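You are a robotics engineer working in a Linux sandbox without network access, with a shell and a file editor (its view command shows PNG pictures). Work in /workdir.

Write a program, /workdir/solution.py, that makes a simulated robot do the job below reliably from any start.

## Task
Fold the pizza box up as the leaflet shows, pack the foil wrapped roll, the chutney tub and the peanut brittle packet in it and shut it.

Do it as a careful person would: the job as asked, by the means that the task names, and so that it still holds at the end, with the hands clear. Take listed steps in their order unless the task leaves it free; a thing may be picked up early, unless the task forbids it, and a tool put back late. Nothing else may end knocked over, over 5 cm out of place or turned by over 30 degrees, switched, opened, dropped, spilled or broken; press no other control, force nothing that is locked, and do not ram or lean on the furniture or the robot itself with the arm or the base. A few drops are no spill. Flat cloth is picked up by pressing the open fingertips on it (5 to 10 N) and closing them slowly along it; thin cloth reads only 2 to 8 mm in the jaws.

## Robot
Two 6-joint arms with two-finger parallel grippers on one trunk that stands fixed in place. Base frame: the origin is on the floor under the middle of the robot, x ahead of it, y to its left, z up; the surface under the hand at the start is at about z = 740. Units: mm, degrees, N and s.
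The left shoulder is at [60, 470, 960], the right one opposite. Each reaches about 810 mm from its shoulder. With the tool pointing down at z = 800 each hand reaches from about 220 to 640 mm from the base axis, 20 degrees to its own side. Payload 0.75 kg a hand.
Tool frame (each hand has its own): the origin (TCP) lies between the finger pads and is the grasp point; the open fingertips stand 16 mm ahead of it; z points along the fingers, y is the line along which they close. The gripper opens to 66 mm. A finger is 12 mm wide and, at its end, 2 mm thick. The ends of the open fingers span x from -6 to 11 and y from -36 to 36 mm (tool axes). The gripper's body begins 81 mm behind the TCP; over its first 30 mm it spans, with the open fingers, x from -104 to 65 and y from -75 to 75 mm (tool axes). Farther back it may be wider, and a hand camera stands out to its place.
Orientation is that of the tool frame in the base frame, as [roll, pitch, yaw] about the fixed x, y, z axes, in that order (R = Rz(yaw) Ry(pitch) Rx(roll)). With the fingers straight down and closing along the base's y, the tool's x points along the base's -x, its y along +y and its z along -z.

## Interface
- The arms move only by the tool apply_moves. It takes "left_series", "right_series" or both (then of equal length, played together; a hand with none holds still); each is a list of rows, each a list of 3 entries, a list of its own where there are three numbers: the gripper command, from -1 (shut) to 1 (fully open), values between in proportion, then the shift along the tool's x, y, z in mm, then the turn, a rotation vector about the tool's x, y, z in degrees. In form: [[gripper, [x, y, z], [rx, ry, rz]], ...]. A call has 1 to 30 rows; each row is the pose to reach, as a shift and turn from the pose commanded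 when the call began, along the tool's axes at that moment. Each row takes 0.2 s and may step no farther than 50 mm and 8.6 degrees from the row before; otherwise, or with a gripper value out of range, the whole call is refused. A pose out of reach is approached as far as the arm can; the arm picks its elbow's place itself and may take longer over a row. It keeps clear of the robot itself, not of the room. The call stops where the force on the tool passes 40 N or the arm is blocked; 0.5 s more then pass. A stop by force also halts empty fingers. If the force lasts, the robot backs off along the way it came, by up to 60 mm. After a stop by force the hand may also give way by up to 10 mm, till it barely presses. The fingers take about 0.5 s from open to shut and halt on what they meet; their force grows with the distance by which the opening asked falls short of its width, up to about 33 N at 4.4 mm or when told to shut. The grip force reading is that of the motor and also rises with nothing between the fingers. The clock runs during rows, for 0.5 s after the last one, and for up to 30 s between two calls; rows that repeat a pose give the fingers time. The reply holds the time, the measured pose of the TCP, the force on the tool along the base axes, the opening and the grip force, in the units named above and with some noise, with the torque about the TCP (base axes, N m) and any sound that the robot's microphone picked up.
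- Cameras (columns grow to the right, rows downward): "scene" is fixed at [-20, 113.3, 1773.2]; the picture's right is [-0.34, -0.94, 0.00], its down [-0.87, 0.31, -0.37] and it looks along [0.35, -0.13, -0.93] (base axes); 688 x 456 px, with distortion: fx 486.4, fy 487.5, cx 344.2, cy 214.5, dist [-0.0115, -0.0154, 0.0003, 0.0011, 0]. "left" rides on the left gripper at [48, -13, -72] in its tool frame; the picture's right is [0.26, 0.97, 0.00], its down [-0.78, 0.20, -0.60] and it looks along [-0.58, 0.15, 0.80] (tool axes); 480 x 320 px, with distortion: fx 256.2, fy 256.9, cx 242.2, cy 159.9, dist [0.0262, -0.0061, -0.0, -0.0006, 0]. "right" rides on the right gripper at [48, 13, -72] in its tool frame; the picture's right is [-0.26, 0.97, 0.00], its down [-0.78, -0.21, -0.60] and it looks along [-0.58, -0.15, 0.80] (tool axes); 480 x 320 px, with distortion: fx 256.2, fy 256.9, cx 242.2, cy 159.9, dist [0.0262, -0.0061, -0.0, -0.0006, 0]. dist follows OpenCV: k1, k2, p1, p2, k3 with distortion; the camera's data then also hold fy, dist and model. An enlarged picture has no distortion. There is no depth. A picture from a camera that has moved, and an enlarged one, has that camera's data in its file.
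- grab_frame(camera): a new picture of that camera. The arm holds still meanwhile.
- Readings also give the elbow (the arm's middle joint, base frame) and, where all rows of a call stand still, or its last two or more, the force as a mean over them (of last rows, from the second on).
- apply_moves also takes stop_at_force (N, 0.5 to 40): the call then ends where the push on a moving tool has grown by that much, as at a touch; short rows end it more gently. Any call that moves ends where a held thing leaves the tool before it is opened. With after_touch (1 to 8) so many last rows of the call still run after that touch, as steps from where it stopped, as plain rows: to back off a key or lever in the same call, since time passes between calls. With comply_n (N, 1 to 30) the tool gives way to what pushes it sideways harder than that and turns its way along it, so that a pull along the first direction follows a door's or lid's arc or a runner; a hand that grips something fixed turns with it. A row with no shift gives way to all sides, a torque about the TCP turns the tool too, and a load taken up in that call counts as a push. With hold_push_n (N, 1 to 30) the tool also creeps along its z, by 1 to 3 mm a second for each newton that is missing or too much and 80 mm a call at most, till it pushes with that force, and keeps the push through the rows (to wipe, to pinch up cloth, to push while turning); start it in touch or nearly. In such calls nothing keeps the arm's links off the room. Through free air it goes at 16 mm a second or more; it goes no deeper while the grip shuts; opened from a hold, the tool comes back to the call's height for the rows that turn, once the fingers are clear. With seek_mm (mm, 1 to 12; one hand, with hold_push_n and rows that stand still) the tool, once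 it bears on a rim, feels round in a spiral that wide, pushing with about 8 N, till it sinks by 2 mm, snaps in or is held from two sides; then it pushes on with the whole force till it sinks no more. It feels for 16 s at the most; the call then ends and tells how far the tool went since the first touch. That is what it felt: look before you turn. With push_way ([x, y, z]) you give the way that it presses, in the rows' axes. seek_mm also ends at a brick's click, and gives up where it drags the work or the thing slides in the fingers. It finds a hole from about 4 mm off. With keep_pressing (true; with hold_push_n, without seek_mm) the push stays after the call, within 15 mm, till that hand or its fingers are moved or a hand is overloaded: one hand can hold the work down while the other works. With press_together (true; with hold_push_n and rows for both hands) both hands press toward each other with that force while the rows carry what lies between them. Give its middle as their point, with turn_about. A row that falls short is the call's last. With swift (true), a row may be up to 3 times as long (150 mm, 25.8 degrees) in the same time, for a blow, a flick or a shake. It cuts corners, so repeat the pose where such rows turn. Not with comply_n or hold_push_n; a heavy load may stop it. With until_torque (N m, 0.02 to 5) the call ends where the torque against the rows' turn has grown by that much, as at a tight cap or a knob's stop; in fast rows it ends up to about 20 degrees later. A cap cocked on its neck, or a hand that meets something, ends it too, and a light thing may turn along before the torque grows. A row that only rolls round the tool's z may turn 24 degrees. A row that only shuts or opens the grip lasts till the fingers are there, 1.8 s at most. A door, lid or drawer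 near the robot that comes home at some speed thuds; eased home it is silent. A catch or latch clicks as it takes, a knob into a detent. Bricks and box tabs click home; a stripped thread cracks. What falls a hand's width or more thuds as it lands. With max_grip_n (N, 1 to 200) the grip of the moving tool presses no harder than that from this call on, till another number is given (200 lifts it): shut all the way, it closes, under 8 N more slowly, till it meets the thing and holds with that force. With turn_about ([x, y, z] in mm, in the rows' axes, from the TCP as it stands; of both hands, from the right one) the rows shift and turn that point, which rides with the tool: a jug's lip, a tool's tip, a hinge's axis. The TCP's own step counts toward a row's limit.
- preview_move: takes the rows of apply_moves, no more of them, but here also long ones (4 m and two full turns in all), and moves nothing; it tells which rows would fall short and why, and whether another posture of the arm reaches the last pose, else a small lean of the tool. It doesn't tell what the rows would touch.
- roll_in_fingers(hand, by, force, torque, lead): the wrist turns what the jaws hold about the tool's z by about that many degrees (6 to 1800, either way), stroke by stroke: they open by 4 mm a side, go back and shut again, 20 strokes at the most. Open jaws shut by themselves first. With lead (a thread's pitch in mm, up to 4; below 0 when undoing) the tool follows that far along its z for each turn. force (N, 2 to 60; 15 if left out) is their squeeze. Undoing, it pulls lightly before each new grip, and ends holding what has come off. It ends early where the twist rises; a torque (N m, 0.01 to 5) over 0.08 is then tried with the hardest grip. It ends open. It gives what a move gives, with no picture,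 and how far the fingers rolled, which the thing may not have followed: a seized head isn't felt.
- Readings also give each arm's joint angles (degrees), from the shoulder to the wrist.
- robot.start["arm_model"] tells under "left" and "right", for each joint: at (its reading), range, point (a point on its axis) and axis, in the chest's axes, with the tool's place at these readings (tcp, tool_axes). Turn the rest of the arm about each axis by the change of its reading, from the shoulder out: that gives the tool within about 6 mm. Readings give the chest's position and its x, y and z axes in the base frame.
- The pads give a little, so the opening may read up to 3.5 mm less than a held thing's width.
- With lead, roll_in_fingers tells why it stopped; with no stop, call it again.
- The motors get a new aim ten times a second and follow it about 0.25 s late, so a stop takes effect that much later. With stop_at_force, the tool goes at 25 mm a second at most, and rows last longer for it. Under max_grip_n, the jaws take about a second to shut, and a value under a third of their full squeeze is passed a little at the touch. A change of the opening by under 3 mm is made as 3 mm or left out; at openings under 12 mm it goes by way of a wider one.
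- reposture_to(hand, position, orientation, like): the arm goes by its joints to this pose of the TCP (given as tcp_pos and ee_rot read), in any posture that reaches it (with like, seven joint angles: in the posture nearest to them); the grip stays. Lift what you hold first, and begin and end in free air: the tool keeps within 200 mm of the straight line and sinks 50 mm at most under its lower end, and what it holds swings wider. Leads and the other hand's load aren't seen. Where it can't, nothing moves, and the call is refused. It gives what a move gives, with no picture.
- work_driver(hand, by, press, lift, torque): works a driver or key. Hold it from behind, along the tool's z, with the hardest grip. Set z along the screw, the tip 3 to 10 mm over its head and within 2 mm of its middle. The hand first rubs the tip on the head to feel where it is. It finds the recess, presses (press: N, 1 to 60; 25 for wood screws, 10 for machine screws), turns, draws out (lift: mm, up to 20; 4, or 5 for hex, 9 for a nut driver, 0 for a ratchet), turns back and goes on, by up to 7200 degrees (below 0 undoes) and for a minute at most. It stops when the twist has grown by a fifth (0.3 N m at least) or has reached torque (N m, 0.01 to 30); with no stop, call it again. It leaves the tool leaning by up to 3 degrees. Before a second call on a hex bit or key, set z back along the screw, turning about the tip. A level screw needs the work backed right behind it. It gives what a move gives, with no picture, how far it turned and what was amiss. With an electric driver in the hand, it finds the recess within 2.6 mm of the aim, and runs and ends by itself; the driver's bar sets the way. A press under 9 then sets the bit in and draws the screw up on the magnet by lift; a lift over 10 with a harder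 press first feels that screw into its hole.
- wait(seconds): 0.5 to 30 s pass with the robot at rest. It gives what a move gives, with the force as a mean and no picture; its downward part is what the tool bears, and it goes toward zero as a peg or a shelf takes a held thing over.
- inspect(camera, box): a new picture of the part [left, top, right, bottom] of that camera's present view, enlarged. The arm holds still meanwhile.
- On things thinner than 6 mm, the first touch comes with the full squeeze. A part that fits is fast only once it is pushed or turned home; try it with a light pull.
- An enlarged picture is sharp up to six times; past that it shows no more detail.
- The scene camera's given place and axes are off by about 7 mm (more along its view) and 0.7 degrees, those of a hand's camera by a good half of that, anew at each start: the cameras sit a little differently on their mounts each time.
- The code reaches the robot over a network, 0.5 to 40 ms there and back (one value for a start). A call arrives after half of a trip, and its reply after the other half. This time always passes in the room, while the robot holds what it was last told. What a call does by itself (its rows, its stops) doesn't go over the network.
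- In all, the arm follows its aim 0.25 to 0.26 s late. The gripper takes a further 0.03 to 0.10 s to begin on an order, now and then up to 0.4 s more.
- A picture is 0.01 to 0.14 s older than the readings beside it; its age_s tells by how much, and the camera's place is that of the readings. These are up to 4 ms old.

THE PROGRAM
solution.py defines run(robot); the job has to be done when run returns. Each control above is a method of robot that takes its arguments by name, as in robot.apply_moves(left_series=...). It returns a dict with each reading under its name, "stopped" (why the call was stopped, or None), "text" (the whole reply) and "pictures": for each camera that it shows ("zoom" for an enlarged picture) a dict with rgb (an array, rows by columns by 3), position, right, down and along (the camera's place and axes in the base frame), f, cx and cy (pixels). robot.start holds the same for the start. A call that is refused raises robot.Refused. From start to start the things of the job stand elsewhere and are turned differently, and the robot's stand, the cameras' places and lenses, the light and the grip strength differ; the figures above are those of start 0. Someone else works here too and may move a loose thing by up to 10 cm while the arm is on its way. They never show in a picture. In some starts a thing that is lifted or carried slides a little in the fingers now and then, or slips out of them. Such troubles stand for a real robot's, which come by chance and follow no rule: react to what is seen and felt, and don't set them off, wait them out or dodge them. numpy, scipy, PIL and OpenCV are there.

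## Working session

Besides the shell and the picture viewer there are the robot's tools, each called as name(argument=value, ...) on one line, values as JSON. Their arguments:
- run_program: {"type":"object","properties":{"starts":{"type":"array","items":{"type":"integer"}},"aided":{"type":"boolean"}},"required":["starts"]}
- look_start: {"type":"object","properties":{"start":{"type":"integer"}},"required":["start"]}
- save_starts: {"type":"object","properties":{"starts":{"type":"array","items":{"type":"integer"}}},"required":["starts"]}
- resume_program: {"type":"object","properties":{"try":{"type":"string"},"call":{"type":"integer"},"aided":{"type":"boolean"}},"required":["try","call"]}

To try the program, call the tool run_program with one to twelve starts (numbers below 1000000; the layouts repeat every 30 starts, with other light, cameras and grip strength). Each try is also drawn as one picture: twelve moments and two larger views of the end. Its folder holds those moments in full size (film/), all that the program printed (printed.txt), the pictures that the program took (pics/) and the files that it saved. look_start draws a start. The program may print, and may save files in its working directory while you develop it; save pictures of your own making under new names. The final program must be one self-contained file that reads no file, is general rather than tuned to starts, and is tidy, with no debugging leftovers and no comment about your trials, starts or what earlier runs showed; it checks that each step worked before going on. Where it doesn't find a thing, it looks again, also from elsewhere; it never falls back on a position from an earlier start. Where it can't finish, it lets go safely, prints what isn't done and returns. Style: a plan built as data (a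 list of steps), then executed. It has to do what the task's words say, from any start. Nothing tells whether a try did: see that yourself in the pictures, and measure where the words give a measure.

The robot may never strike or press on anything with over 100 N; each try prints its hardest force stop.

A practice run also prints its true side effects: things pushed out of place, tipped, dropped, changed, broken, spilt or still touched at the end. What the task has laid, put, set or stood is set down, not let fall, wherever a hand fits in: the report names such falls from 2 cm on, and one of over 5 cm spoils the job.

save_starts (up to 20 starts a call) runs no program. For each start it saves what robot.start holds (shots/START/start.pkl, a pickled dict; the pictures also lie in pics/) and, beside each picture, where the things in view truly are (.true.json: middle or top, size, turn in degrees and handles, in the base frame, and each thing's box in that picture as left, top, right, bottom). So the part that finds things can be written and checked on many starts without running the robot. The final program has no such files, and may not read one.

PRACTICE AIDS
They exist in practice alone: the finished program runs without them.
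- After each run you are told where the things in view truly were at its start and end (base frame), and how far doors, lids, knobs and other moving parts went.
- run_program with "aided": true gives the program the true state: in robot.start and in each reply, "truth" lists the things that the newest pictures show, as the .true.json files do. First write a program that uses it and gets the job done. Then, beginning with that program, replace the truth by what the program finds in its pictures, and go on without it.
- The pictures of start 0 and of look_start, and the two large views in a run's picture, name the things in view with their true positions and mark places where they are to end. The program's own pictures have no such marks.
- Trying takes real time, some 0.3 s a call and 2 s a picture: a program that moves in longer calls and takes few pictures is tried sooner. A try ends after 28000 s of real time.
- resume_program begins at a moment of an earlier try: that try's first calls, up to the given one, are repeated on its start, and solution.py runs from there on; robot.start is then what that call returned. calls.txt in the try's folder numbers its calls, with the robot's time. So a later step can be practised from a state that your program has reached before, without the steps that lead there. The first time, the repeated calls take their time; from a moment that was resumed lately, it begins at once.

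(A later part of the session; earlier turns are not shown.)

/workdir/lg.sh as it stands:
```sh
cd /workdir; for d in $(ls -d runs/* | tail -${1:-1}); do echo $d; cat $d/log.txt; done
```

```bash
        outer, start = np.sign(R[1, 1]), self.belief.angles[name]
        lowest, face = 0.5 + 5 * abs(R[2, 0]), min(90, np.degrees(np.arctan2(-R[2, 2], -R[1, 2])))

        def at(angle, out=0.0, up=0.0):
            edge, jaw = polar(angle, length), np.interp(angle, (50, 90), (JAW, 36))
            tip = polar(angle, length - 11)
            if angle < face:
                tip = edge - polar(face, np.clip((edge[2] - lowest) / polar(face)[2], 0, 11))
            tip += polar(angle - 90, CARD / 2) + out * Y + polar(face, up)
            push = np.interp(angle, (40, 70), (-7, 0)) * Y
            push += polar(angle + 90, np.interp(angle, (40, end - 20, end), (0, min(5, force), force)))
            return To(F @ finger(R, tip, jaw, outer), jaw, F[:3, :3] @ push * (out == 0))

        self.reach(hand, at(start, 7, 50))
        self.go(hand, at(start, 7, 8))
        self.settle(hand)
        self.go(hand, at(start, 7), at(start), To(), pace=4)
        tips(self, hand, 'start')
        self.go(hand, *[at(angle) for angle in np.arange(end, start, -6)[::-1]], pace=8)
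        self.dwell()
        tips(self, hand, 'over')
        free = min(80, FOLDS[name].rest)
        self.go(hand, *[at(angle) for angle in np.linspace(end, free, 5)], at(free, 6, 45), pace=14)

    def fold_ear(self, hand, s):
        """The outer finger turns an ear in, low down; the inner one takes over and the jaws pinch it to its wall."""
        e, B, R = SIDE[hand], self.belief.box, leaning(hand, 25)
        root = apply(panel_poses(self.belief.angles)[SIDES[s] + " side"], (s * 94, e * 83.2, CARD / 2))

        def at(outer, inner, out, up=0.0):
            return To(B @ finger(R, root + vec(-s * (outer + inner) / 2, e * out, up)), inner - outer)

        self.reach(hand, at(-15, 35, 33))
        self.go(hand, at(10, 60, 34), at(25, 75, 26), at(31, 78, 12), at(29, 78, -6), at(19, 34, -6), pace=7)
        self.go(hand, at(18, 33, 12), at(-22, 33, 12), pace=4)
        tips(self, hand, 'swap')
        self.go(hand, at(-23, 38, -8), at(-22, 35, -28), at(-3, 25, -30), pace=7)
        self.dwell()
        tips(self, hand, 'pinch')
        self.go(hand, at(-20, 44, -25), at(-20, 44, 8), at(-20, 44, 8, 60), pace=14)

    def across_front(self, outer, tilt, jaw=JAW, push=FREE):
        """Waypoint with the jaws across the front wall: the outer fingertip at this y and z, the hand leaning out."""
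        B = self.belief.box
        return To(B @ finger(spin(X, -tilt) @ DOWN, vec(25, *outer), jaw, 1), jaw, B[:3, :3] @ push)

    def on_front(self, angle, radius, jaw=JAW, force=0.0):
        point = vec(0, 86.5, CARD / 2) + polar(angle, radius) + polar(angle - 90, CARD / 2)
        return self.across_front(point[1:], 45, jaw, polar(angle + 90, force))

    def curl_front(self, hand):
        """Lift the front wall by its inner wall, then curl that over, so that both stay bent."""
        def at(y, z):
            return self.across_front((y, z), 30)

        def bent(front, inner):
            return at(*apply(panel_poses(dict(front=front, top=10, inner=inner))["inner"], (0, 184, 0))[1:])

        self.reach(hand, at(202, 14))
        self.settle(hand)
        self.go(hand, at(202, 5), at(181, 5), at(178, 20), pace=6)
        tips(self, hand, 'under')
        stages = (15, 30), (28, 42), (38, 55), (36, 80), (28, 105), (18, 125), (10, 140), (4, 152)
        self.go(hand, *[bent(*a) for a in stages], To(push=-6 * Z), pace=5)
        self.dwell()
        tips(self, hand, 'curl')
        self.go(hand, bent(15, 115), bent(15, 70), at(165, 70), pace=8)

    def raise_front(self, hand):
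        """Wedge a finger under the front wall and stand it up against the ears."""
        at = self.across_front
        self.reach(hand, at((158, 12), 45))
        self.settle(hand)
        self.go(hand, at((158, 3), 45), at((132, 3), 45), pace=5)
        tips(self, hand, 'under')
        self.go(hand, *[self.on_front(angle, 40, force=4) for angle in (20, 45, 65, 92)], pace=6)
        self.dwell(4)
        tips(self, hand, 'up')
        self.go(hand, self.on_front(65, 42), self.on_front(35, 48), pace=10)
        self.go(hand, self.raised(hand, 0, 40, 50))

    def hold_sides(self, hand):
        """Lay the fingers on the back ears and press: that stands both side walls upright and pins the box."""
        R, B = leaning(hand, 55, False), self.belief.box
        self.reach(hand, To(B @ finger(R, vec(0, -60, 62)), JAW))
        self.settle(hand)
        self.go(hand, To(B @ finger(R, vec(0, -60, 45))), To(push=-12 * Z), pace=5)
        self.go(hand, To(jaw=58), To(jaw=52), To(jaw=46), To(push=-20 * Z), pace=5)
        tips(self, hand, 'hold')

    def roll_front(self, hand):
        """One finger holds the front wall upright; the other turns the inner wall down over the ears."""
        def spanning(top, inner, height, down):
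            outer = vec(0, 87.9, height)
            across = outer - apply(panel_poses(dict(front=90, top=top, inner=inner))["inner"], (0, 181, 0))
            tilt = np.degrees(np.arctan2(-across[2], across[1]))
            return self.across_front(outer[1:], tilt, np.linalg.norm(across), vec(0, -3, -down))

        start = self.on_front(35, 48)
        self.reach(hand, start._replace(pose=pose((0, 40, 50)) @ start.pose), 200)
        self.go(hand, start, pace=15)
        self.go(hand, self.on_front(55, 47), self.on_front(72, 43, force=2), self.on_front(90, 38, force=3),
                self.on_front(90, 38, jaw=48, force=3), pace=5)
        tips(self, hand, 'up')
        for stage in ((3, 85, 36, 0), (5, 102, 33, 1), (8, 120, 29, 3), (12, 138, 24, 5), (25, 140, 20, 6)):
            self.go(hand, spanning(*stage), pace=5)
            tips(self, hand, stage)
        self.go(hand, self.across_front((87.9, 18), 0, 12, -6 * Z), To(self.across_front((87.9, 18), 0, 9).pose, 0),
                To(), To())
        self.dwell(4)
        tips(self, hand, 'shut')

    def press_rim(self, hand):
        """Press the rim of the double wall, which the other hand spans, until the tabs click into the floor."""
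        B, R = self.belief.box, aim(vec(0.45, 0.2, -1), -Y)

        def at(y, z, force=0.0):
            return To(B @ finger(R, vec(-55, y, z)), 0, -force * Z)

        self.go(hand, To(B @ finger(R, vec(-60, 10, 110)), 0, FREE, True), at(81, 80), at(81, 66))
        self.heard = ""
        for y in (81, 78, 84):
            self.go(hand, at(y, 66), pace=6)
            self.settle(hand)
            self.go(hand, at(y, 57), at(y, 56, 10), pace=4)
            tips(self, hand, 'touch')
            self.go(OTHER[hand], To(jaw=10), To(), To(), To())
            force = 18
            while force < 40 and np.linalg.norm(self.reply[hand + "_contact_force"]) < 33:
                self.go(hand, at(y, 54, force), *[To()] * 5, pace=4)
                tips(self, hand, force)
                force += 5
            self.dwell(4)
            tips(self, hand, 'pressed')
            self.go(hand, at(y, 56), at(y, 70), pace=8)
            if self.heard.count("click") >= 2:
                break
            self.go(OTHER[hand], To(jaw=0), To(), To(), To())
        self.go(hand, self.raised(hand, 0, -90, 25))

    def hold_rim(self, hand):
        """Lay the fingers on the front wall's rim and press."""
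        R, B = leaning(hand, 55, False), self.belief.box
        self.reach(hand, To(B @ finger(R, vec(0, 76, 66)), 56))
        self.settle(hand)
        self.go(hand, To(B @ finger(R, vec(0, 76, 56))), To(push=-20 * Z), pace=5)
        tips(self, hand, 'rim')

    def lift_lid(self, hand):
        """Take the flat lid by a wing and swing it up with the back wall, so that it stays off the table."""
        B, grip = self.belief.box, finger(leaning(hand, 40, False), vec(-77, -222, 27))

        def at(angle):
            return To(B @ panel_poses(dict(back=angle))["lid"] @ grip)

        self.reach(hand, To(B @ grip @ pose(-55 * Z), 26))
        self.go(hand, at(0))
        self.settle(hand)
        self.go(hand, To(jaw=0), To(), To())
        tips(self, hand, 'wing')
        self.go(hand, *[at(angle) for angle in np.linspace(0, 60, 7)], pace=12)
        self.dwell()
        tips(self, hand, 'up')
        self.go(hand, at(45), at(30), To(jaw=26), To(), To(), pace=12)
        self.go(hand, To(self.goal(hand) @ pose(-55 * Z)))

    def on_lid(self, hand, back, lid, station=-283.0, off=3.0):
        """Waypoint with both fingertips on the outside of the lid."""
        B, T = self.belief.box, panel_poses(dict(back=back, lid=lid))["lid"]
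        R = leaning(hand, np.interp(back + lid, (20, 60), (50, 60)), False)
        return To(B @ finger(R, apply(T, (0, station, -off))), 50)

    def push_lid(self, hand, stages):
        """Get behind the open lid and push it through these stages of back wall angle, lid angle and station."""
        back, lid = self.belief.angles["back"], self.belief.angles["lid"]
        self.reach(hand, self.on_lid(hand, back, lid, -355, 0 if back + lid < 40 else 40))
        self.go(hand, self.on_lid(hand, back, lid, -335, 22), self.on_lid(hand, back, lid, off=22), pace=12)
        self.go(hand, *[self.on_lid(hand, *stage) for stage in stages if stage[0] + stage[1] > back + lid + 10], pace=10)
        tips(self, hand, 'pushed')

    def tucking(self, lid, flap, down=28.0, above=0.0):
        """Waypoint with one fingertip on the lid and the other on its flap."""
        B, poses = self.belief.box, panel_poses(dict(back=90, lid=lid, flap=flap))
        front = apply(poses["flap"], (0, -300 - down, 0))
        across = front - apply(poses["lid"], (0, -270, 0))
        R, jaw = spin(X, np.degrees(np.arctan2(across[2], across[1]))) @ DOWN, np.linalg.norm(across)
        return To(B @ finger(R, front + above * Z, jaw, 1), jaw)

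    def tuck_flap(self):
        """The left hand takes the lowered lid over and tucks its flap in while the right one backs the box."""
        B, flap, R = self.belief.box, self.belief.angles["flap"], leaning("right", 50, False)
        self.go("left", self.tucking(64, flap, above=40)._replace(by_joints=True), self.tucking(64, flap, above=8),
                max_grip_n=20)
        self.go("left", self.tucking(68, flap), pace=6)
        tips(self, 'left', 'take')
        self.go("right", self.raised("right", 0, -90, 10), To(B @ finger(R, vec(0, -115, 44)), 50))
        self.go("right", To(B @ finger(R, vec(0, -91, 44))), pace=6)
        for stage in ((70, 75), (71, 92), (72, 112), (76, 108, 26), (80, 104, 22)):
            self.go("left", self.tucking(*stage), pace=5)
            tips(self, 'left', stage)
        self.go("left", To(B @ finger(DOWN, vec(0, 35, 76), 50, -1), 50), To(B @ finger(DOWN, vec(0, 35, 56), 50, -1)),
                To(push=-8 * Z), pace=5)
        self.dwell()
        tips(self, 'left', 'press')
        self.go("right", self.raised("right", 0, -60, 20))
        self.unpin("left")
E
cat > src/e_job.py <<'E'


# ---------------------------------------------------------------- the job

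TRAY_PLACE, LID_PLACE = -100.0, 45.0      # y of the box while its tray is made, and while its lid is
PARKED = 182.0                            # items beyond this y are out of the way
GENTLE = 5                                # N of grip on the food
SPACES = {ROLL: (0, -40, 0), TUB: (36, 24, 0), PACKET: (-35, 24, 90)}      # x, y and turn in the box
TRAY = {"near side": 89.5, "far side": 89.5, "front": 89.5, "top": 90, "inner": 90,
        "near front ear": 90, "far front ear": 90}
LID_UP = (35, 0), (50, 0), (70, 4), (88, 10)
LID_DOWN = (90, 25, -270), (90, 40, -250), (90, 52, -232), (90, 64, -218)


def footprint(item, where, ends=0.0, sides=0.0):
    length, breadth = item.size[0] / 2 + ends, item.size[1] / 2 + sides
    return apply(where, [(length, breadth, 0), (-length, breadth, 0), (-length, -breadth, 0), (length, -breadth, 0)])


def turned(where, turns):
    return [where @ pose(R=spin(Z, turn)) for turn in turns]


def holds(most_lean):
    """Tool poses, in an item's frame, with the jaws across it; the plainest first."""
    ways = [(lean, tilt) for lean in (0, 15, -15, 30, -30, 40, -40) for tilt in (0, 12, -12) if abs(lean) <= most_lean]
    for lean, tilt in sorted(ways, key=lambda way: abs(way[0]) + 2 * abs(way[1])):
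        R = spin(Y, lean) @ spin(X, tilt) @ DOWN
        yield finger(R, vec(0, 0, 13 + abs(tilt) / 3 + abs(lean) / 20) + 7 * R[:, 2])


class Worker(Folder):
    """The steps. Each makes one attempt, begins and ends with the hands at rest, and tells whether it worked."""

    def __init__(self, robot):
        super().__init__(robot)
        self.line, self.locked, self.held = TRAY_PLACE, False, None

    def angle(self, crease):
        return self.belief.angles[crease]

    def look(self, *guesses, close=None, shift=6):
        """Find the box anew. guesses: what its creases may have come to, the likeliest first.
        close: a hand and the y, in the box, at which its camera is to look too."""
        belief, views = self.belief, []
        belief.loosen(shift, shift / 3)
        if close:
            hand, y = close
            R = belief.box[:3, :3] @ leaning(hand, 10)
            views = [view for view in [self.view_from(hand, apply(belief.box, (0, y, 25)), R, 260)] if view]
            self.rest(hand)
        before = belief.x, belief.P
        for wide in (False, True):
            scene = self.picture("scene") if wide else self.enlarged(belief.outline(), 15 + shift)
            results = []
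            for rank, guess in enumerate(guesses or [{}]):
                belief.x, belief.P = before[0].copy(), before[1].copy()
                for crease, angle in guess.items():
                    belief.expect(crease, *np.r_[angle, 8][:2])
                belief.find_box(scene, range(-45, 46, 3) if wide else range(-shift // 6 * 3, shift // 2 + 1, 3))
                fits = [belief.see_box(view, 10) for view in [scene] + views]
                results.append((np.mean(fits) - 0.01 * rank, fits, belief.x, belief.P))
            _, fits, belief.x, belief.P = max(results, key=lambda result: result[0])
            looked(self, [scene] + views, before, guesses, results)
            if fits[0] > 0.5:
                return
        raise Trouble("the box is not in sight")

    def find_blank(self):
        self.rest(*HANDS)
        self.overview = self.picture("scene")
        self.belief.put(pose((368, TRAY_PLACE, TABLE)))
        if self.belief.find_box(self.overview, range(-180, 180, 3)) < 0.45:
            return False
        self.leaflet = leaflet_points(self.overview, self.belief.eye(self.overview))
        self.look(shift=12)
        return True

    def calibrate(self, views):
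        """Look at the blank with both hands' cameras, which tells the errors of the arms and of all cameras."""
        good = dict.fromkeys(HANDS, 0)
        for hand, y in (("left", 120), ("right", -140)):
            s = SIDE[hand]
            for turn, lean in views:
                R = spin(X, -s * lean) @ spin(Z, -s * turn) @ DOWN
                view = self.view_from(hand, apply(self.belief.box, (0, y, 0)), R)
                if view:
                    self.belief.see_fingers(view, self.read(hand))
                    before = self.belief.x.copy(), self.belief.P.copy()
                    fit = self.belief.see_box(view, 30)
                    calibrated(self, view, before, fit)
                    if fit < 0.6:
                        self.belief.x, self.belief.P = before
                    good[hand] += fit >= 0.6
            self.rest(hand)
        self.look()
        self.leaflet = leaflet_points(self.overview, self.belief.eye(self.overview))
        return min(good.values()) >= len(views) / 2

    # ------------------------------------------------------------ items

    def survey(self):
        """A fresh picture of the whole table, and the items seen in it."""
        view = self.overview = self.picture("scene")
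        found = {item: spot(item, view, self.belief.eye(view)) for item in ITEMS}
        return {item: where for item, where in found.items() if where is not None}

    def locate(self, item):
        """Where an item is, and where the others are; if need be the hand's camera searches the table."""
        found = self.survey()
        if item not in found:
            for x, y in ((400, 130), (400, 330), (270, 250), (530, 230), (280, 40), (520, 20), (400, -90)):
                view = self.view_from("left", vec(x, y, TABLE), spin(X, -10) @ spin(Z, -30) @ DOWN, 320)
                where = view and spot(item, view, self.belief.eye(view))
                if where is not None:
                    found[item] = where
                    break
            self.rest("left")
        if item not in found:
            raise Trouble(f"the {item.name} is not in sight")
        return found.pop(item), found

    def ways_to_take(self, item, where, others, most_lean):
        """Poses of an item, equal by its symmetry, with a hold on it; those with most room for the fingers first."""
        taken = [np.linspace(a, b, 12) for other, place in others.items()
                 for corners in [footprint(other, place)] for a, b in zip(corners, np.roll(corners, 1, 0))]
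        if self.locked:
            taken.append(apply(self.belief.box, np.linspace((-83, 92, 0), (83, 92, 0), 20)))

        def cramped(option):
            fingers = apply(option, [(0, s * (item.size[1] / 2 + 12), 0) for s in SIDES])
            return -min(25, cKDTree(np.vstack(taken)).query(fingers)[0].min()) if taken else 0

        options = sorted(turned(where, range(0, 360, 30 if item is TUB else 180)), key=cramped)
        return ((option, hold) for hold in holds(most_lean) for option in options
                if self.can("left", option @ hold, pose(70 * Z) @ option @ hold))

    def way_to_carry(self, item, where, others, targets, most_lean):
        """A pose of the item, a hold and one of the targets such that the left hand can carry it there; or None."""
        for option, hold in self.ways_to_take(item, where, others, most_lean):
            for target in targets:
                if gap(option, target)[1] < 110 and self.can("left", *[blend(option, target, t) @ hold for t in (0, 0.5, 1)]):
                    return option, hold, target
        return None

    def look_at(self, item, where, hold):
        """The item's pose as the hand's camera sees it from just above the hold, turned as little as may be."""
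        for back, ahead in ((105, 45), (150, 45), (105, 10)):
            goal = where @ hold @ pose((ahead, 0, -back))
            if not self.can("left", goal):
                continue
            self.reach("left", To(goal, JAW), GENTLE)
            view = self.picture("left")
            seen = spot(item, view, self.belief.eye(view), where[2, 3])
            spotted(self, item, view, where, seen)
            if seen is not None:
                options = [pose(seen[:3, 3], where[:3, :3])] if item is TUB else turned(seen, (0, 180))
                return min(options, key=lambda option: gap(option, where)[1])
        raise Trouble(f"the {item.name} is not where it was")

    def carry(self, item, where, hold, target, route):
        """Take an item and set it down at the target. route: the share of the way and the height at each corner."""
        breadth, seen = item.size[1], self.look_at(item, where, hold)
        if gap(seen, where)[0] > 25:
            raise Trouble(f"the {item.name} has been moved")
        self.go("left", To(seen @ hold @ pose(-30 * Z), min(JAW, breadth + 22)))
        self.settle("left")
        self.go("left", To(seen @ hold), pace=8)
        self.settle("left", 2)
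        self.go("left", To(jaw=0), To(), To())
        tips(self, 'left', 'took')
        if not breadth - 9 < self.width("left") < breadth + 4:
            raise Trouble(f"the fingers missed the {item.name}")
        self.held = item, seen @ hold
        path = [To(pose(height * Z) @ blend(seen, target, share) @ hold) for share, height in route]
        self.go("left", *path, To(pose(12 * Z) @ target @ hold), pace=16, carrying=True)
        self.settle("left", 2)
        self.set_down(target @ hold)

    def set_down(self, goal):
        self.go("left", To(pose(-1 * Z) @ goal), To(), pace=4, carrying=True)
        tips(self, 'left', 'down')
        self.go("left", To(jaw=self.held[0].size[1] + 9), To(), To(), To())
        self.held = None
        self.go("left", To(self.goal("left") @ pose(-25 * Z)), pace=10)
        self.go("left", self.raised("left", 0, 0, 50))

    def parking_places(self, item, where):
        """Free places beside the working place, the nearest first."""
        step, view = 4.0, self.overview
        free = is_table(*view.from_above(self.belief.eye(view), TABLE, step)).astype(np.uint8)
        cv2.fillConvexPoly(free, cells(footprint(item, where, 16, 16), step).round().astype(np.int32), 1)
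        found = []
        for room in (30, 18):
            for turn in range(0, 90 if item is TUB else 180, 45):
                lying = pose(R=spin(Z, turn))
                corners = footprint(item, lying, room if item is TUB else 10, room)[:, 1::-1] / step + 25
                stencil = cv2.fillConvexPoly(np.zeros((51, 51), np.uint8), corners.round().astype(np.int32), 1)
                points = places(cv2.erode(free, stencil, borderValue=0), step)
                points = points[(points[:, 1] + footprint(item, lying)[:, 1].min() > PARKED + 6) & (points[:, 0] > 270)
                                & (np.linalg.norm(points - self.chains["left"].points[1][:2], axis=1) < 550)]
                if len(points):
                    costs = np.linalg.norm(points - where[:2, 3], axis=1) + 10 * (30 - room)
                    found.append((costs.min(), *points[costs.argmin()], turn))
        return [place for _, x, y, turn in sorted(found)
                for place in turned(pose((x, y, TABLE)), range(turn, turn + 360, 90 if item is TUB else 180))]

    def park(self, item, where, others):
        way = self.way_to_carry(item, where, others, self.parking_places(item, where), 40)
        if way is None:
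            raise Trouble(f"there is no way to put the {item.name} aside")
        self.carry(item, *way, route=((0, 32), (1, 32)))
        self.rest("left")

    def clear_away(self, item):
        """See to it that an item lies outside the working place."""
        for last in (False, True):
            where, others = self.locate(item)
            corners = footprint(item, where)
            if corners[:, 1].min() > PARKED - 6 * last or corners[:, 0].min() > 545:
                return True
            if not last:
                self.park(item, where, others)
        return False

    def is_packed(self, item, where):
        inside = apply(inv(self.belief.box), footprint(item, where, *[-8 * (item is TUB)] * 2))
        return np.all(inside[:, :2] > (-72, -78)) and np.all(inside[:, :2] < (72, 70))

    def pack(self, item):
        self.place_box("lid")
        where, others = self.locate(item)
        if not self.is_packed(item, where):
            x, y, turn = SPACES[item]
            way = self.way_to_carry(item, where, others, turned(self.belief.box @ pose((x, y, CARD)), (turn, turn + 180)), 15)
            if way is None:
                self.park(item, where, others)
                return False
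            far = np.linalg.norm(where[:2, 3] - way[2][:2, 3])
            low = np.clip((where[1, 3] - self.belief.box[1, 3] - 170) / far, 0, 0.6)
            self.carry(item, *way, route=((0, 32), (low, 32), (low, 66), (1, 66)))
            self.rest("left")
            self.look()
        return self.is_packed(item, self.locate(item)[0])

    # ------------------------------------------------------------ the box

    def place_box(self, work=""):
        """Bring the box to where the hands have room for the work: between the robot's plate and the leaflet."""
        for _ in range(7):
            B, wanted, (least, most) = self.belief.box, 369.0, (363.0, 385.0)
            if work.startswith("far"):
                y = self.line + FOLDS[work].station
                least, most = 320.0, min(most, self.leaflet_foot(y - 110, y + 30) - 160)
                wanted = min(wanted, most - 8)
            turn = np.degrees(self.belief.x[Belief.BOX][5])
            if least <= B[0, 3] <= most and -10 < B[1, 3] - self.line < 20 and abs(turn) < 7:
                return True
            target = pose((wanted, self.line, TABLE))
            if self.locked:
                self.slide_by_front("left", target)
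            else:
                self.drag("right", blend(B, target, min(1, 40 / max(1, abs(turn)))))
            self.rest(*HANDS)
            self.look(shift=30)
        raise Trouble("the box does not slide into place")

    def move_on(self):
        """Slide the box to where the left hand reaches its lid."""
        self.line = LID_PLACE
        return all(self.clear_away(item) for item in ITEMS) and self.place_box()

    def start_edge(self, name):
        edge = EDGES[name]
        for _ in range(5):
            if self.angle(name) >= edge.enough:
                break
            self.place_box(name)
            before = self.angle(name)
            self.lift_edge(name)
            self.look({name: (before + 8, 10)}, close=(edge.hand, self.crease_y(name)))
        return self.angle(name) >= edge.enough

    def crease_y(self, name):
        return PANELS[name][1][1] * 1.08 or EDGES[name].station

    def fold_up(self, name):
        if not self.start_edge(name):
            return False
        fold, before = FOLDS[name], self.angle(name)
        self.place_box(name)
        self.pin("left", *fold.pin)
        self.look(shift=3)
        self.press_over("right", name)
        self.rest("right")
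        self.unpin("left")
        self.rest("left")
        self.look({name: fold.rest}, {name: before}, {name: 45}, close=("right", self.crease_y(name)))
        return self.angle(name) > fold.rest - 9

    def fold_ears(self, end):
        hand, (spot, lean) = ("left", ((0, -28), 20)) if end == "front" else ("right", ((0, 45), 45))
        ears = {s: f"{SIDES[s]} {end} ear" for s in SIDES}
        self.place_box()
        self.pin(OTHER[hand], spot, lean)
        self.look(shift=3)
        for s, ear in ears.items():
            if self.angle(ear) < 70:
                self.fold_ear(hand, s)
        self.rest(hand)
        self.unpin(OTHER[hand])
        self.rest(OTHER[hand])
        sides = {name + " side": (self.angle(name + " side"), 3) for name in SIDES.values()}
        self.look(*[{ears[1]: (far, 2), ears[-1]: (near, 2), **sides} for far in (85, 5) for near in (85, 5)],
                  close=(hand, SIDE[hand] * 105))
        return min(self.angle(ear) for ear in ears.values()) > 70

    def front_up(self):
        self.place_box()
        self.pin("right", (0, -28), 20)
        self.look(shift=3)
        if self.angle("inner") < 70:
            before = self.angle("inner")
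            self.curl_front("left")
            self.look(dict(front=12, top=(2, 2), inner=87), dict(front=(1, 2), inner=before), close=("left", 150), shift=3)
        if self.angle("inner") >= 70:
            before = self.angle("front")
            self.raise_front("left")
            self.look(dict(front=49), dict(front=before), close=("left", 120), shift=3)
        self.unpin("right")
        self.rest("right")
        return self.angle("front") > 38

    def lock_front(self):
        self.look(shift=3)
        self.hold_sides("right")
        self.roll_front("left")
        self.unpin("right")
        self.press_rim("right")
        self.rest("right")
        self.go("left", To(jaw=30), To(push=FREE), To(), self.raised("left", 0, 0, 70))
        self.look({name: (angle, 0.5) for name, angle in TRAY.items()}, dict(front=55, top=40, inner=90),
                  close=("left", 100))
        self.locked = self.angle("front") > 85
        return self.locked

    def back_up(self):
        self.place_box("lid")
        self.pin("left", (0, 10), 20)
        if self.angle("back") < 12:
            self.look(shift=3)
            self.lift_lid("right")
            self.rest("right")
            self.look(dict(back=18, lid=(-1, 2)), dict(back=(0, 1), lid=(0, 1)), shift=3)
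        if self.angle("back") >= 12:
            before = self.angle("back")
            self.push_lid("right", LID_UP)
            self.dwell()
            self.go("right", *[self.on_lid("right", back, 2) for back in (70, 50, 38)], pace=14)
            self.go("right", self.on_lid("right", 38, 2, -350), self.raised("right", 0, -90, 90))
            self.rest("right")
            self.look(dict(back=48, lid=(0, 4)), dict(back=before), shift=3)
        self.unpin("left")
        self.rest("left")
        self.look(shift=3)
        return self.angle("back") > 35

    def shut(self):
        self.place_box("lid")
        self.hold_rim("left")
        self.look(shift=3)
        self.push_lid("right", LID_UP + LID_DOWN)
        self.go("left", To(push=FREE), self.raised("left", 0, 0, 5), pace=8)
        self.go("left", self.raised("left", 0, 70, 10), self.raised("left", 0, 180, 140))
        self.look(dict(back=(90, 1), lid=(62, 4)), shift=4)
        flap = self.angle("flap")
        self.tuck_flap()
        self.rest(*HANDS)
        self.dwell(5)
        self.look(dict(back=(88, 2), lid=(92, 3), flap=(88, 1)), dict(back=53, lid=57, flap=flap),
                  dict(back=85, lid=75, flap=(90, 3)), close=("left", 40))
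        return self.angle("back") > 83 and self.angle("back") + self.angle("lid") > 176

    def withdraw(self):
        """After trouble: put back what is held, let go of the card and clear the hands."""
        if self.held and self.width("left") > self.held[0].size[1] - 10:
            above = pose(66 * Z) @ self.held[1]
            self.go("left", self.raised("left", 0, 0, above[2, 3] - self.goal("left")[2, 3]), To(above),
                    To(pose(10 * Z) @ self.held[1]), pace=16)
            self.set_down(self.held[1])
        self.held = None
        for hand in HANDS[::-1]:
            if self.goal(hand)[2, 3] < TABLE + 150:
                self.go(hand, To(jaw=min(JAW, self.width(hand) + 12), push=FREE), To(), To(self.goal(hand) @ pose(-70 * Z)),
                        pace=14)
            self.rest(hand)


Step = namedtuple("Step", "what do arguments tries")
PLAN = [
    Step("find the blank", Worker.find_blank, (), 3),
    Step("check the arms against the cameras", Worker.calibrate, ([(60, 0), (90, 25), (0, 10), (150, 20)],), 3),
    *[Step(f"put the {item.name} out of the way", Worker.clear_away, (item,), 5) for item in ITEMS],
    Step("slide the blank into place", Worker.place_box, (), 2),
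    Step("check the arms at the working place", Worker.calibrate, ([(90, 35), (0, 25)],), 3),
    Step("loosen the inner wall", Worker.start_edge, ("inner",), 3),
    Step("fold the near side up", Worker.fold_up, ("near side",), 4),
    Step("fold the far side up", Worker.fold_up, ("far side",), 4),
    Step("turn the back ears in", Worker.fold_ears, ("back",), 3),
    Step("turn the front ears in", Worker.fold_ears, ("front",), 3),
    Step("fold the front wall up", Worker.front_up, (), 3),
    Step("fold the inner wall down into its slots", Worker.lock_front, (), 4),
    Step("slide the box on", Worker.move_on, (), 5),
    Step("fold the near wing in", Worker.fold_up, ("near wing",), 4),
    Step("fold the far wing in", Worker.fold_up, ("far wing",), 4),
    Step("fold the flap in", Worker.fold_up, ("flap",), 4),
    Step("fold the back wall up", Worker.back_up, (), 3),
    *[Step(f"pack the {item.name}", Worker.pack, (item,), 6) for item in ITEMS],
    Step("shut the lid", Worker.shut, (), 4),
]


def attempt(worker, step):
    """Make a step's attempts; gives None if one worked, else what went wrong last."""
    for _ in range(step.tries):
        begin(worker, step)
        try:
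            if step.do(worker, *step.arguments):
                return None
            trouble = "it did not come out right"
        except Trouble as error:
            trouble = str(error)
            troubled(worker, error)
            try:
                worker.withdraw()
                worker.look(shift=30)
            except Trouble as error:
                trouble += f"; then {error}"
                troubled(worker, error)
    return trouble


def run(robot):
    worker = Worker(robot)
    for i, step in enumerate(PLAN):
        trouble = attempt(worker, step)
        if trouble:
            print(f"Could not {step.what}: {trouble}.")
            print("Not done:", "; ".join(left.what for left in PLAN[i:]))
            return
    print("The box is folded, packed and shut.")
E
python3 - <<'E'
p='/workdir/src/b_vision.py'; s=open(p).read()
s=s.replace('''    def loosen(self, shift, turn):''','''    def put(self, box):
        """The box should have come to this pose."""
        self.reset(self.BOX, [*box[:3, 3], 0, 0, np.arctan2(box[1, 0], box[0, 0])], [10, 10, 0.2, 1e-3, 1e-3, 0.05])

    def loosen(self, shift, turn):''')
s=s.replace('''            self.reset(self.BOX, [x, y, TABLE, 0, 0, self.x[self.BOX][5] + np.radians(turn)], [10, 10, 0.2, 1e-3, 1e-3, 0.05])
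''','''            self.put(pose((x, y, TABLE), self.box[:3, :3] @ spin(Z, turn)))
''')
s=s.replace('''    def doubt(self, crease):''','''    def outline(self):
        poses = panel_poses(self.angles)
        return np.vstack([apply(self.box @ poses[name], [(x, y, 0) for x, y in PANELS[name][3]]) for name in PANELS])

    def doubt(self, crease):''')
open(p,'w').write(s)
p='/workdir/src/dev.py'; s=open(p).read()
s=s.replace("KL=('Body','Folder',","KL=('Body','Folder','Worker',")
s=s.replace("if k!='robot'}))","if k not in('robot','smooth','tones','tint','outline')}))")
s=s.replace("x.__dict__.update(unpack_(o[2])); return x","x.__dict__.update(unpack_(o[2])); return review(x) if o[1]=='View' else x")
a=s.index("def run(robot):"); b_=s.index("def I(v):")
s=s[:a]+'''def review(v):
    pic=dict(rgb=v.rgb,f=v.f,fy=v.K[1,1],cx=v.K[0,2],cy=v.K[1,2],dist=v.dist,right=v.given[:3,0],down=v.given[:3,1],along=v.given[:3,2],position=v.given[:3,3])
    w=View(v.camera,pic); w.q,w.width=v.q,v.width; return w
class Enough(Exception): pass
def run(robot):
    r=Rec(robot); import time; t=time.time()
    try: main(r)
    except Enough: LOG('enough')
    except Exception:
        import traceback; LOG('\\n'.join(l for l in traceback.format_exc().split('\\n') if l.startswith('  File') or not l.startswith(' ')))
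    LOG('END sim',r.time,'real %.0f cpu %.0f'%(time.time()-t,time.process_time()))
    pickle.dump(r.calls,open('calls.pkl','wb'))
def job(robot,first=0,last=99,state=None):
    w=load(robot,state,Worker) if state else Worker(robot)
    for i,step in enumerate(PLAN):
        if first<=i<=last:
            t=attempt(w,step)
            if t: LOG('FAILED',step.what,t); print('FAILED',step.what); return w
    LOG('DONE'); return w
def begin(b,step):
    i=PLAN.index(step); n=DEV.setdefault('try',{}); n[i]=n.get(i,0)+1
    LOG(f'== {i}.{n[i]} {step.what} (call {b.robot.n}, {b.robot.time:.0f}s)'); pickle.dump((pack_(b),b.robot.n),open(f's{i}'+(f'_{n[i]}' if n[i]>1 else '')+'.pkl','wb'))
    if n[i]>DEV.get('most',9): raise Enough
def troubled(b,e): LOG('TROUBLE',b.robot.n,str(e)[:150])
def verr(b):
    T=b.robot.seen; bel=b.belief; x=bel.x[bel.BOX]; s=f'{I(x[:2])},{np.degrees(x[5]):.0f}'
    if 'pizza box' in T: o=T['pizza box']; s+=f" e{I(x[:2]-o['centre'][:2])},{np.degrees(x[5])-(o['yaw']%360-180):.0f}"
    for k,v in TN.items():
        t=T.get('pizza box '+k,{}).get('now'); a=bel.angles[v]; old=DEV.get('a'+v,(0,0))
        if abs(a-old[0])>2 or t is not None and abs(t-old[1])>2: DEV['a'+v]=(a,old[1] if t is None else t); s+=f" {short(v)}={a:.0f}"+('' if t is None else f'/{t:.0f}')
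    return s
def dump(b,name,**k):
    if DEV.get('dump',1): pickle.dump(pack_(dict(k,chains=b.chains,truth=b.robot.seen,after=(b.belief.x,b.belief.P))),open(f'{name}{b.robot.n}.pkl','wb'))
def looked(b,views,before,guesses,results):
    LOG(b.robot.n,'look',' '.join('/'.join('%.0f'%(100*f) for f in r[1]) for r in results),verr(b)); dump(b,'look',views=dict(enumerate(views)),before=before,guesses=guesses)
def calibrated(b,view,before,fit):
    bel=b.belief; h=view.camera; rel=lambda: apply(inv(bel.box)@b.tool(h),TIP); p=rel(); x=bel.x; bel.x=before[0]; d=p-rel(); bel.x=x
    LOG(b.robot.n,'cal',h[0],'%.2f'%fit,I(p),'d',d); dump(b,'cal',views={0:view},before=before)
def spotted(b,item,view,where,seen):
    o=b.robot.seen.get(item.name); yaw=lambda P: np.degrees(np.arctan2(P[1,0],P[0,0]))
    LOG(b.robot.n,'spot',item.name[0],I(where[:2,3]),None if seen is None else f'd{I((seen-where)[:2,3])},{(yaw(seen)-yaw(where)+90)%180-90:.0f}',o and f"true {I(o['centre'])}"); dump(b,'spot',views={0:view},where=where)
'''+s[b_:]
s=s.replace("s.n=0; s.body=None","s.n=0; s.time=0; s.seen={}")
s=s.replace("s.n+=1; s.last=r","s.n+=1; s.time=r.get('time_s') or s.time\n            if r.get('truth'): s.seen=truth(r)")
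s=s.replace("if r.get('stopped'): LOG('STOP',s.n,r['stopped'])","if r.get('stopped'): LOG('STOP',s.n,r['stopped'][:110])")
s=s.replace("def tips(b,h,tag=''):\n","def tips(b,h,tag=''):\n    if not DEV.get('tips',1): return\n")
a=s.index("def sync(b):"); b_=s.index("def _boxpts")
s=s[:a]+s[b_:]
a=s.index("def show(b,h"); b_=s.index("def est(b)")
s=s[:a]+s[b_:]
open(p,'w').write(s)
E
cat > exp.py <<'E'

def main(robot):
    DEV['most']=2
    job(robot,0,6)
E
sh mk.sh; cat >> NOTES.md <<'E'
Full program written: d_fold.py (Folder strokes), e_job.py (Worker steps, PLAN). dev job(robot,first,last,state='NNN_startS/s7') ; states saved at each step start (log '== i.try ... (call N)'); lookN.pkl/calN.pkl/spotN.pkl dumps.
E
```

```text
(no output)
```

run_program(starts=[21], aided=true)

```text
start 21: the program ran to its end; ended at 50 s after 26 calls; force stops 0; side effects: none; picture: runs/064_start21/film.png
truly, at the start (base frame, mm): pizza box middle [455.0, -211.0, 741.0], turned 150.0 degrees; foil wrapped roll middle [615.0, 104.0, 752.0], turned -63.0 degrees; pizza box inside top [454.0, -213.0, 743.0], turned 150.0 degrees; chutney tub middle [504.0, 83.0, 752.0], turned 119.0 degrees; peanut brittle packet middle [387.0, 126.0, 749.0], turned -120.0 degrees; pizza box right back ear middle [306.0, -254.0, 741.0], turned to 0.0 degrees (shut 90.0, open 0.0); pizza box right side middle [362.0, -157.0, 741.0], turned to -0.0 degrees (shut 90.0, open 0.0); pizza box back wall middle [398.0, -308.0, 741.0], turned to -0.0 degrees (shut 90.0, open 0.0); pizza box right lid wing middle [259.0, -355.0, 741.0], turned to 0.0 degrees (shut 90.0, open 0.0); pizza box right front ear middle [419.0, -60.0, 741.0], turned to -0.0 degrees (shut 90.0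, open 0.0); pizza box lid middle [344.0, -401.0, 741.0], turned to 0.0 degrees (shut 90.0, open 0.0); pizza box front wall middle [511.0, -114.0, 741.0], turned to -0.0 degrees (shut 90.0, open 0.0); pizza box left back ear middle [491.0, -362.0, 741.0], turned to 0.0 degrees (shut 90.0, open 0.0); pizza box left side middle [547.0, -265.0, 741.0], turned to -0.0 degrees (shut 90.0, open 0.0); pizza box wall top middle [526.0, -89.0, 741.0], turned to -0.0 degrees (shut 90.0, open 0.0); pizza box left lid wing middle [426.0, -453.0, 741.0], turned to 0.0 degrees (shut 90.0, open 0.0)
truly, at the end (base frame, mm): pizza box middle [455.0, -211.0, 741.0], turned 150.0 degrees; foil wrapped roll middle [615.0, 104.0, 752.0], turned -63.0 degrees; pizza box inside top [454.0, -213.0, 743.0], turned 150.0 degrees; chutney tub middle [504.0, 83.0, 752.0], turned 119.0 degrees; peanut brittle packet middle [387.0, 126.0, 749.0], turned -120.0 degrees; pizza box lid flap middle [293.0, -489.0, 741.0], turned to 0.0 degrees (shut 90.0, open 0.0); pizza box lid middle [344.0, -401.0, 741.0], turned to 0.0 degrees (shut 90.0, open 0.0); pizza box left lid wing middle [426.0, -453.0, 741.0], turned to 0.0 degrees (shut 90.0, open 0.0); pizza box right lid wing middle [259.0, -355.0, 741.0], turned to 0.0 degrees (shut 90.0, open 0.0); pizza box back wall middle [398.0, -308.0, 741.0], turned to -0.0 degrees (shut 90.0, open 0.0); pizza box left back ear middle [491.0, -362.0, 741.0], turned to 0.0 degrees (shut 90.0, open 0.0); pizza box right back ear middle [306.0, -254.0, 741.0], turned to 0.0 degrees (shut 90.0, open 0.0)
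truly, parts that move: pizza box right back ear turns from 90 (shut) to 0 (open) degrees: 0 at the start, 0 to 0 on the way, 0 at the end; pizza box right side turns from 90 (shut) to 0 (open) degrees: -0 at the start, -0 to -0 on the way, -0 at the end; pizza box back wall turns from 90 (shut) to 0 (open) degrees: -0 at the start, -0 to -0 on the way, -0 at the end; pizza box right lid wing turns from 90 (shut) to 0 (open) degrees: 0 at the start, 0 to 0 on the way, 0 at the end; pizza box right front ear turns from 90 (shut) to 0 (open) degrees: -0 at the start, -0 to -0 on the way, -0 at the end; pizza box lid turns from 90 (shut) to 0 (open) degrees: 0 at the start, 0 to 0 on the way, 0 at the end; pizza box front wall turns from 90 (shut) to 0 (open) degrees: -0 at the start, -0 to -0 on the way, -0 at the end; pizza box left back ear turns from 90 (shut) to 0 (open) degrees: 0 at the start, 0 to 0 on the way, 0 at the end
```

```bash
sh /workdir/lg.sh
```

```text
runs/064_start21
== 0.1 find the blank (call 2, 2s)
5 look 92 467,-208,-31 e12,3,-1
== 1.1 check the arms against the cameras (call 5, 5s)
TROUBLE 5 the left hand cannot reach [528.  20. 900.]
6 look 91 465,-207,-31 e10,4,-1
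== 1.2 check the arms against the cameras (call 6, 5s)
9 cal l 1.00 -56,233,103 d [ 7.2 11.7 -1.2]
13 cal r 0.99 0,-179,93 d [ 3.4  1.2 -2.1]
16 cal r 0.75 52,-222,87 d [1.4 1.2 0.9]
19 cal r 0.94 -26,-175,94 d [ 0.3  0.1 -0.3]
23 cal r 0.00 54,-166,82 d [0. 0. 0.]
26 look 92 450,-215,-30 e-5,-4,-0
== 1.3 check the arms against the cameras (call 26, 50s)
enough
END sim 49.6 real 25 cpu 2
```

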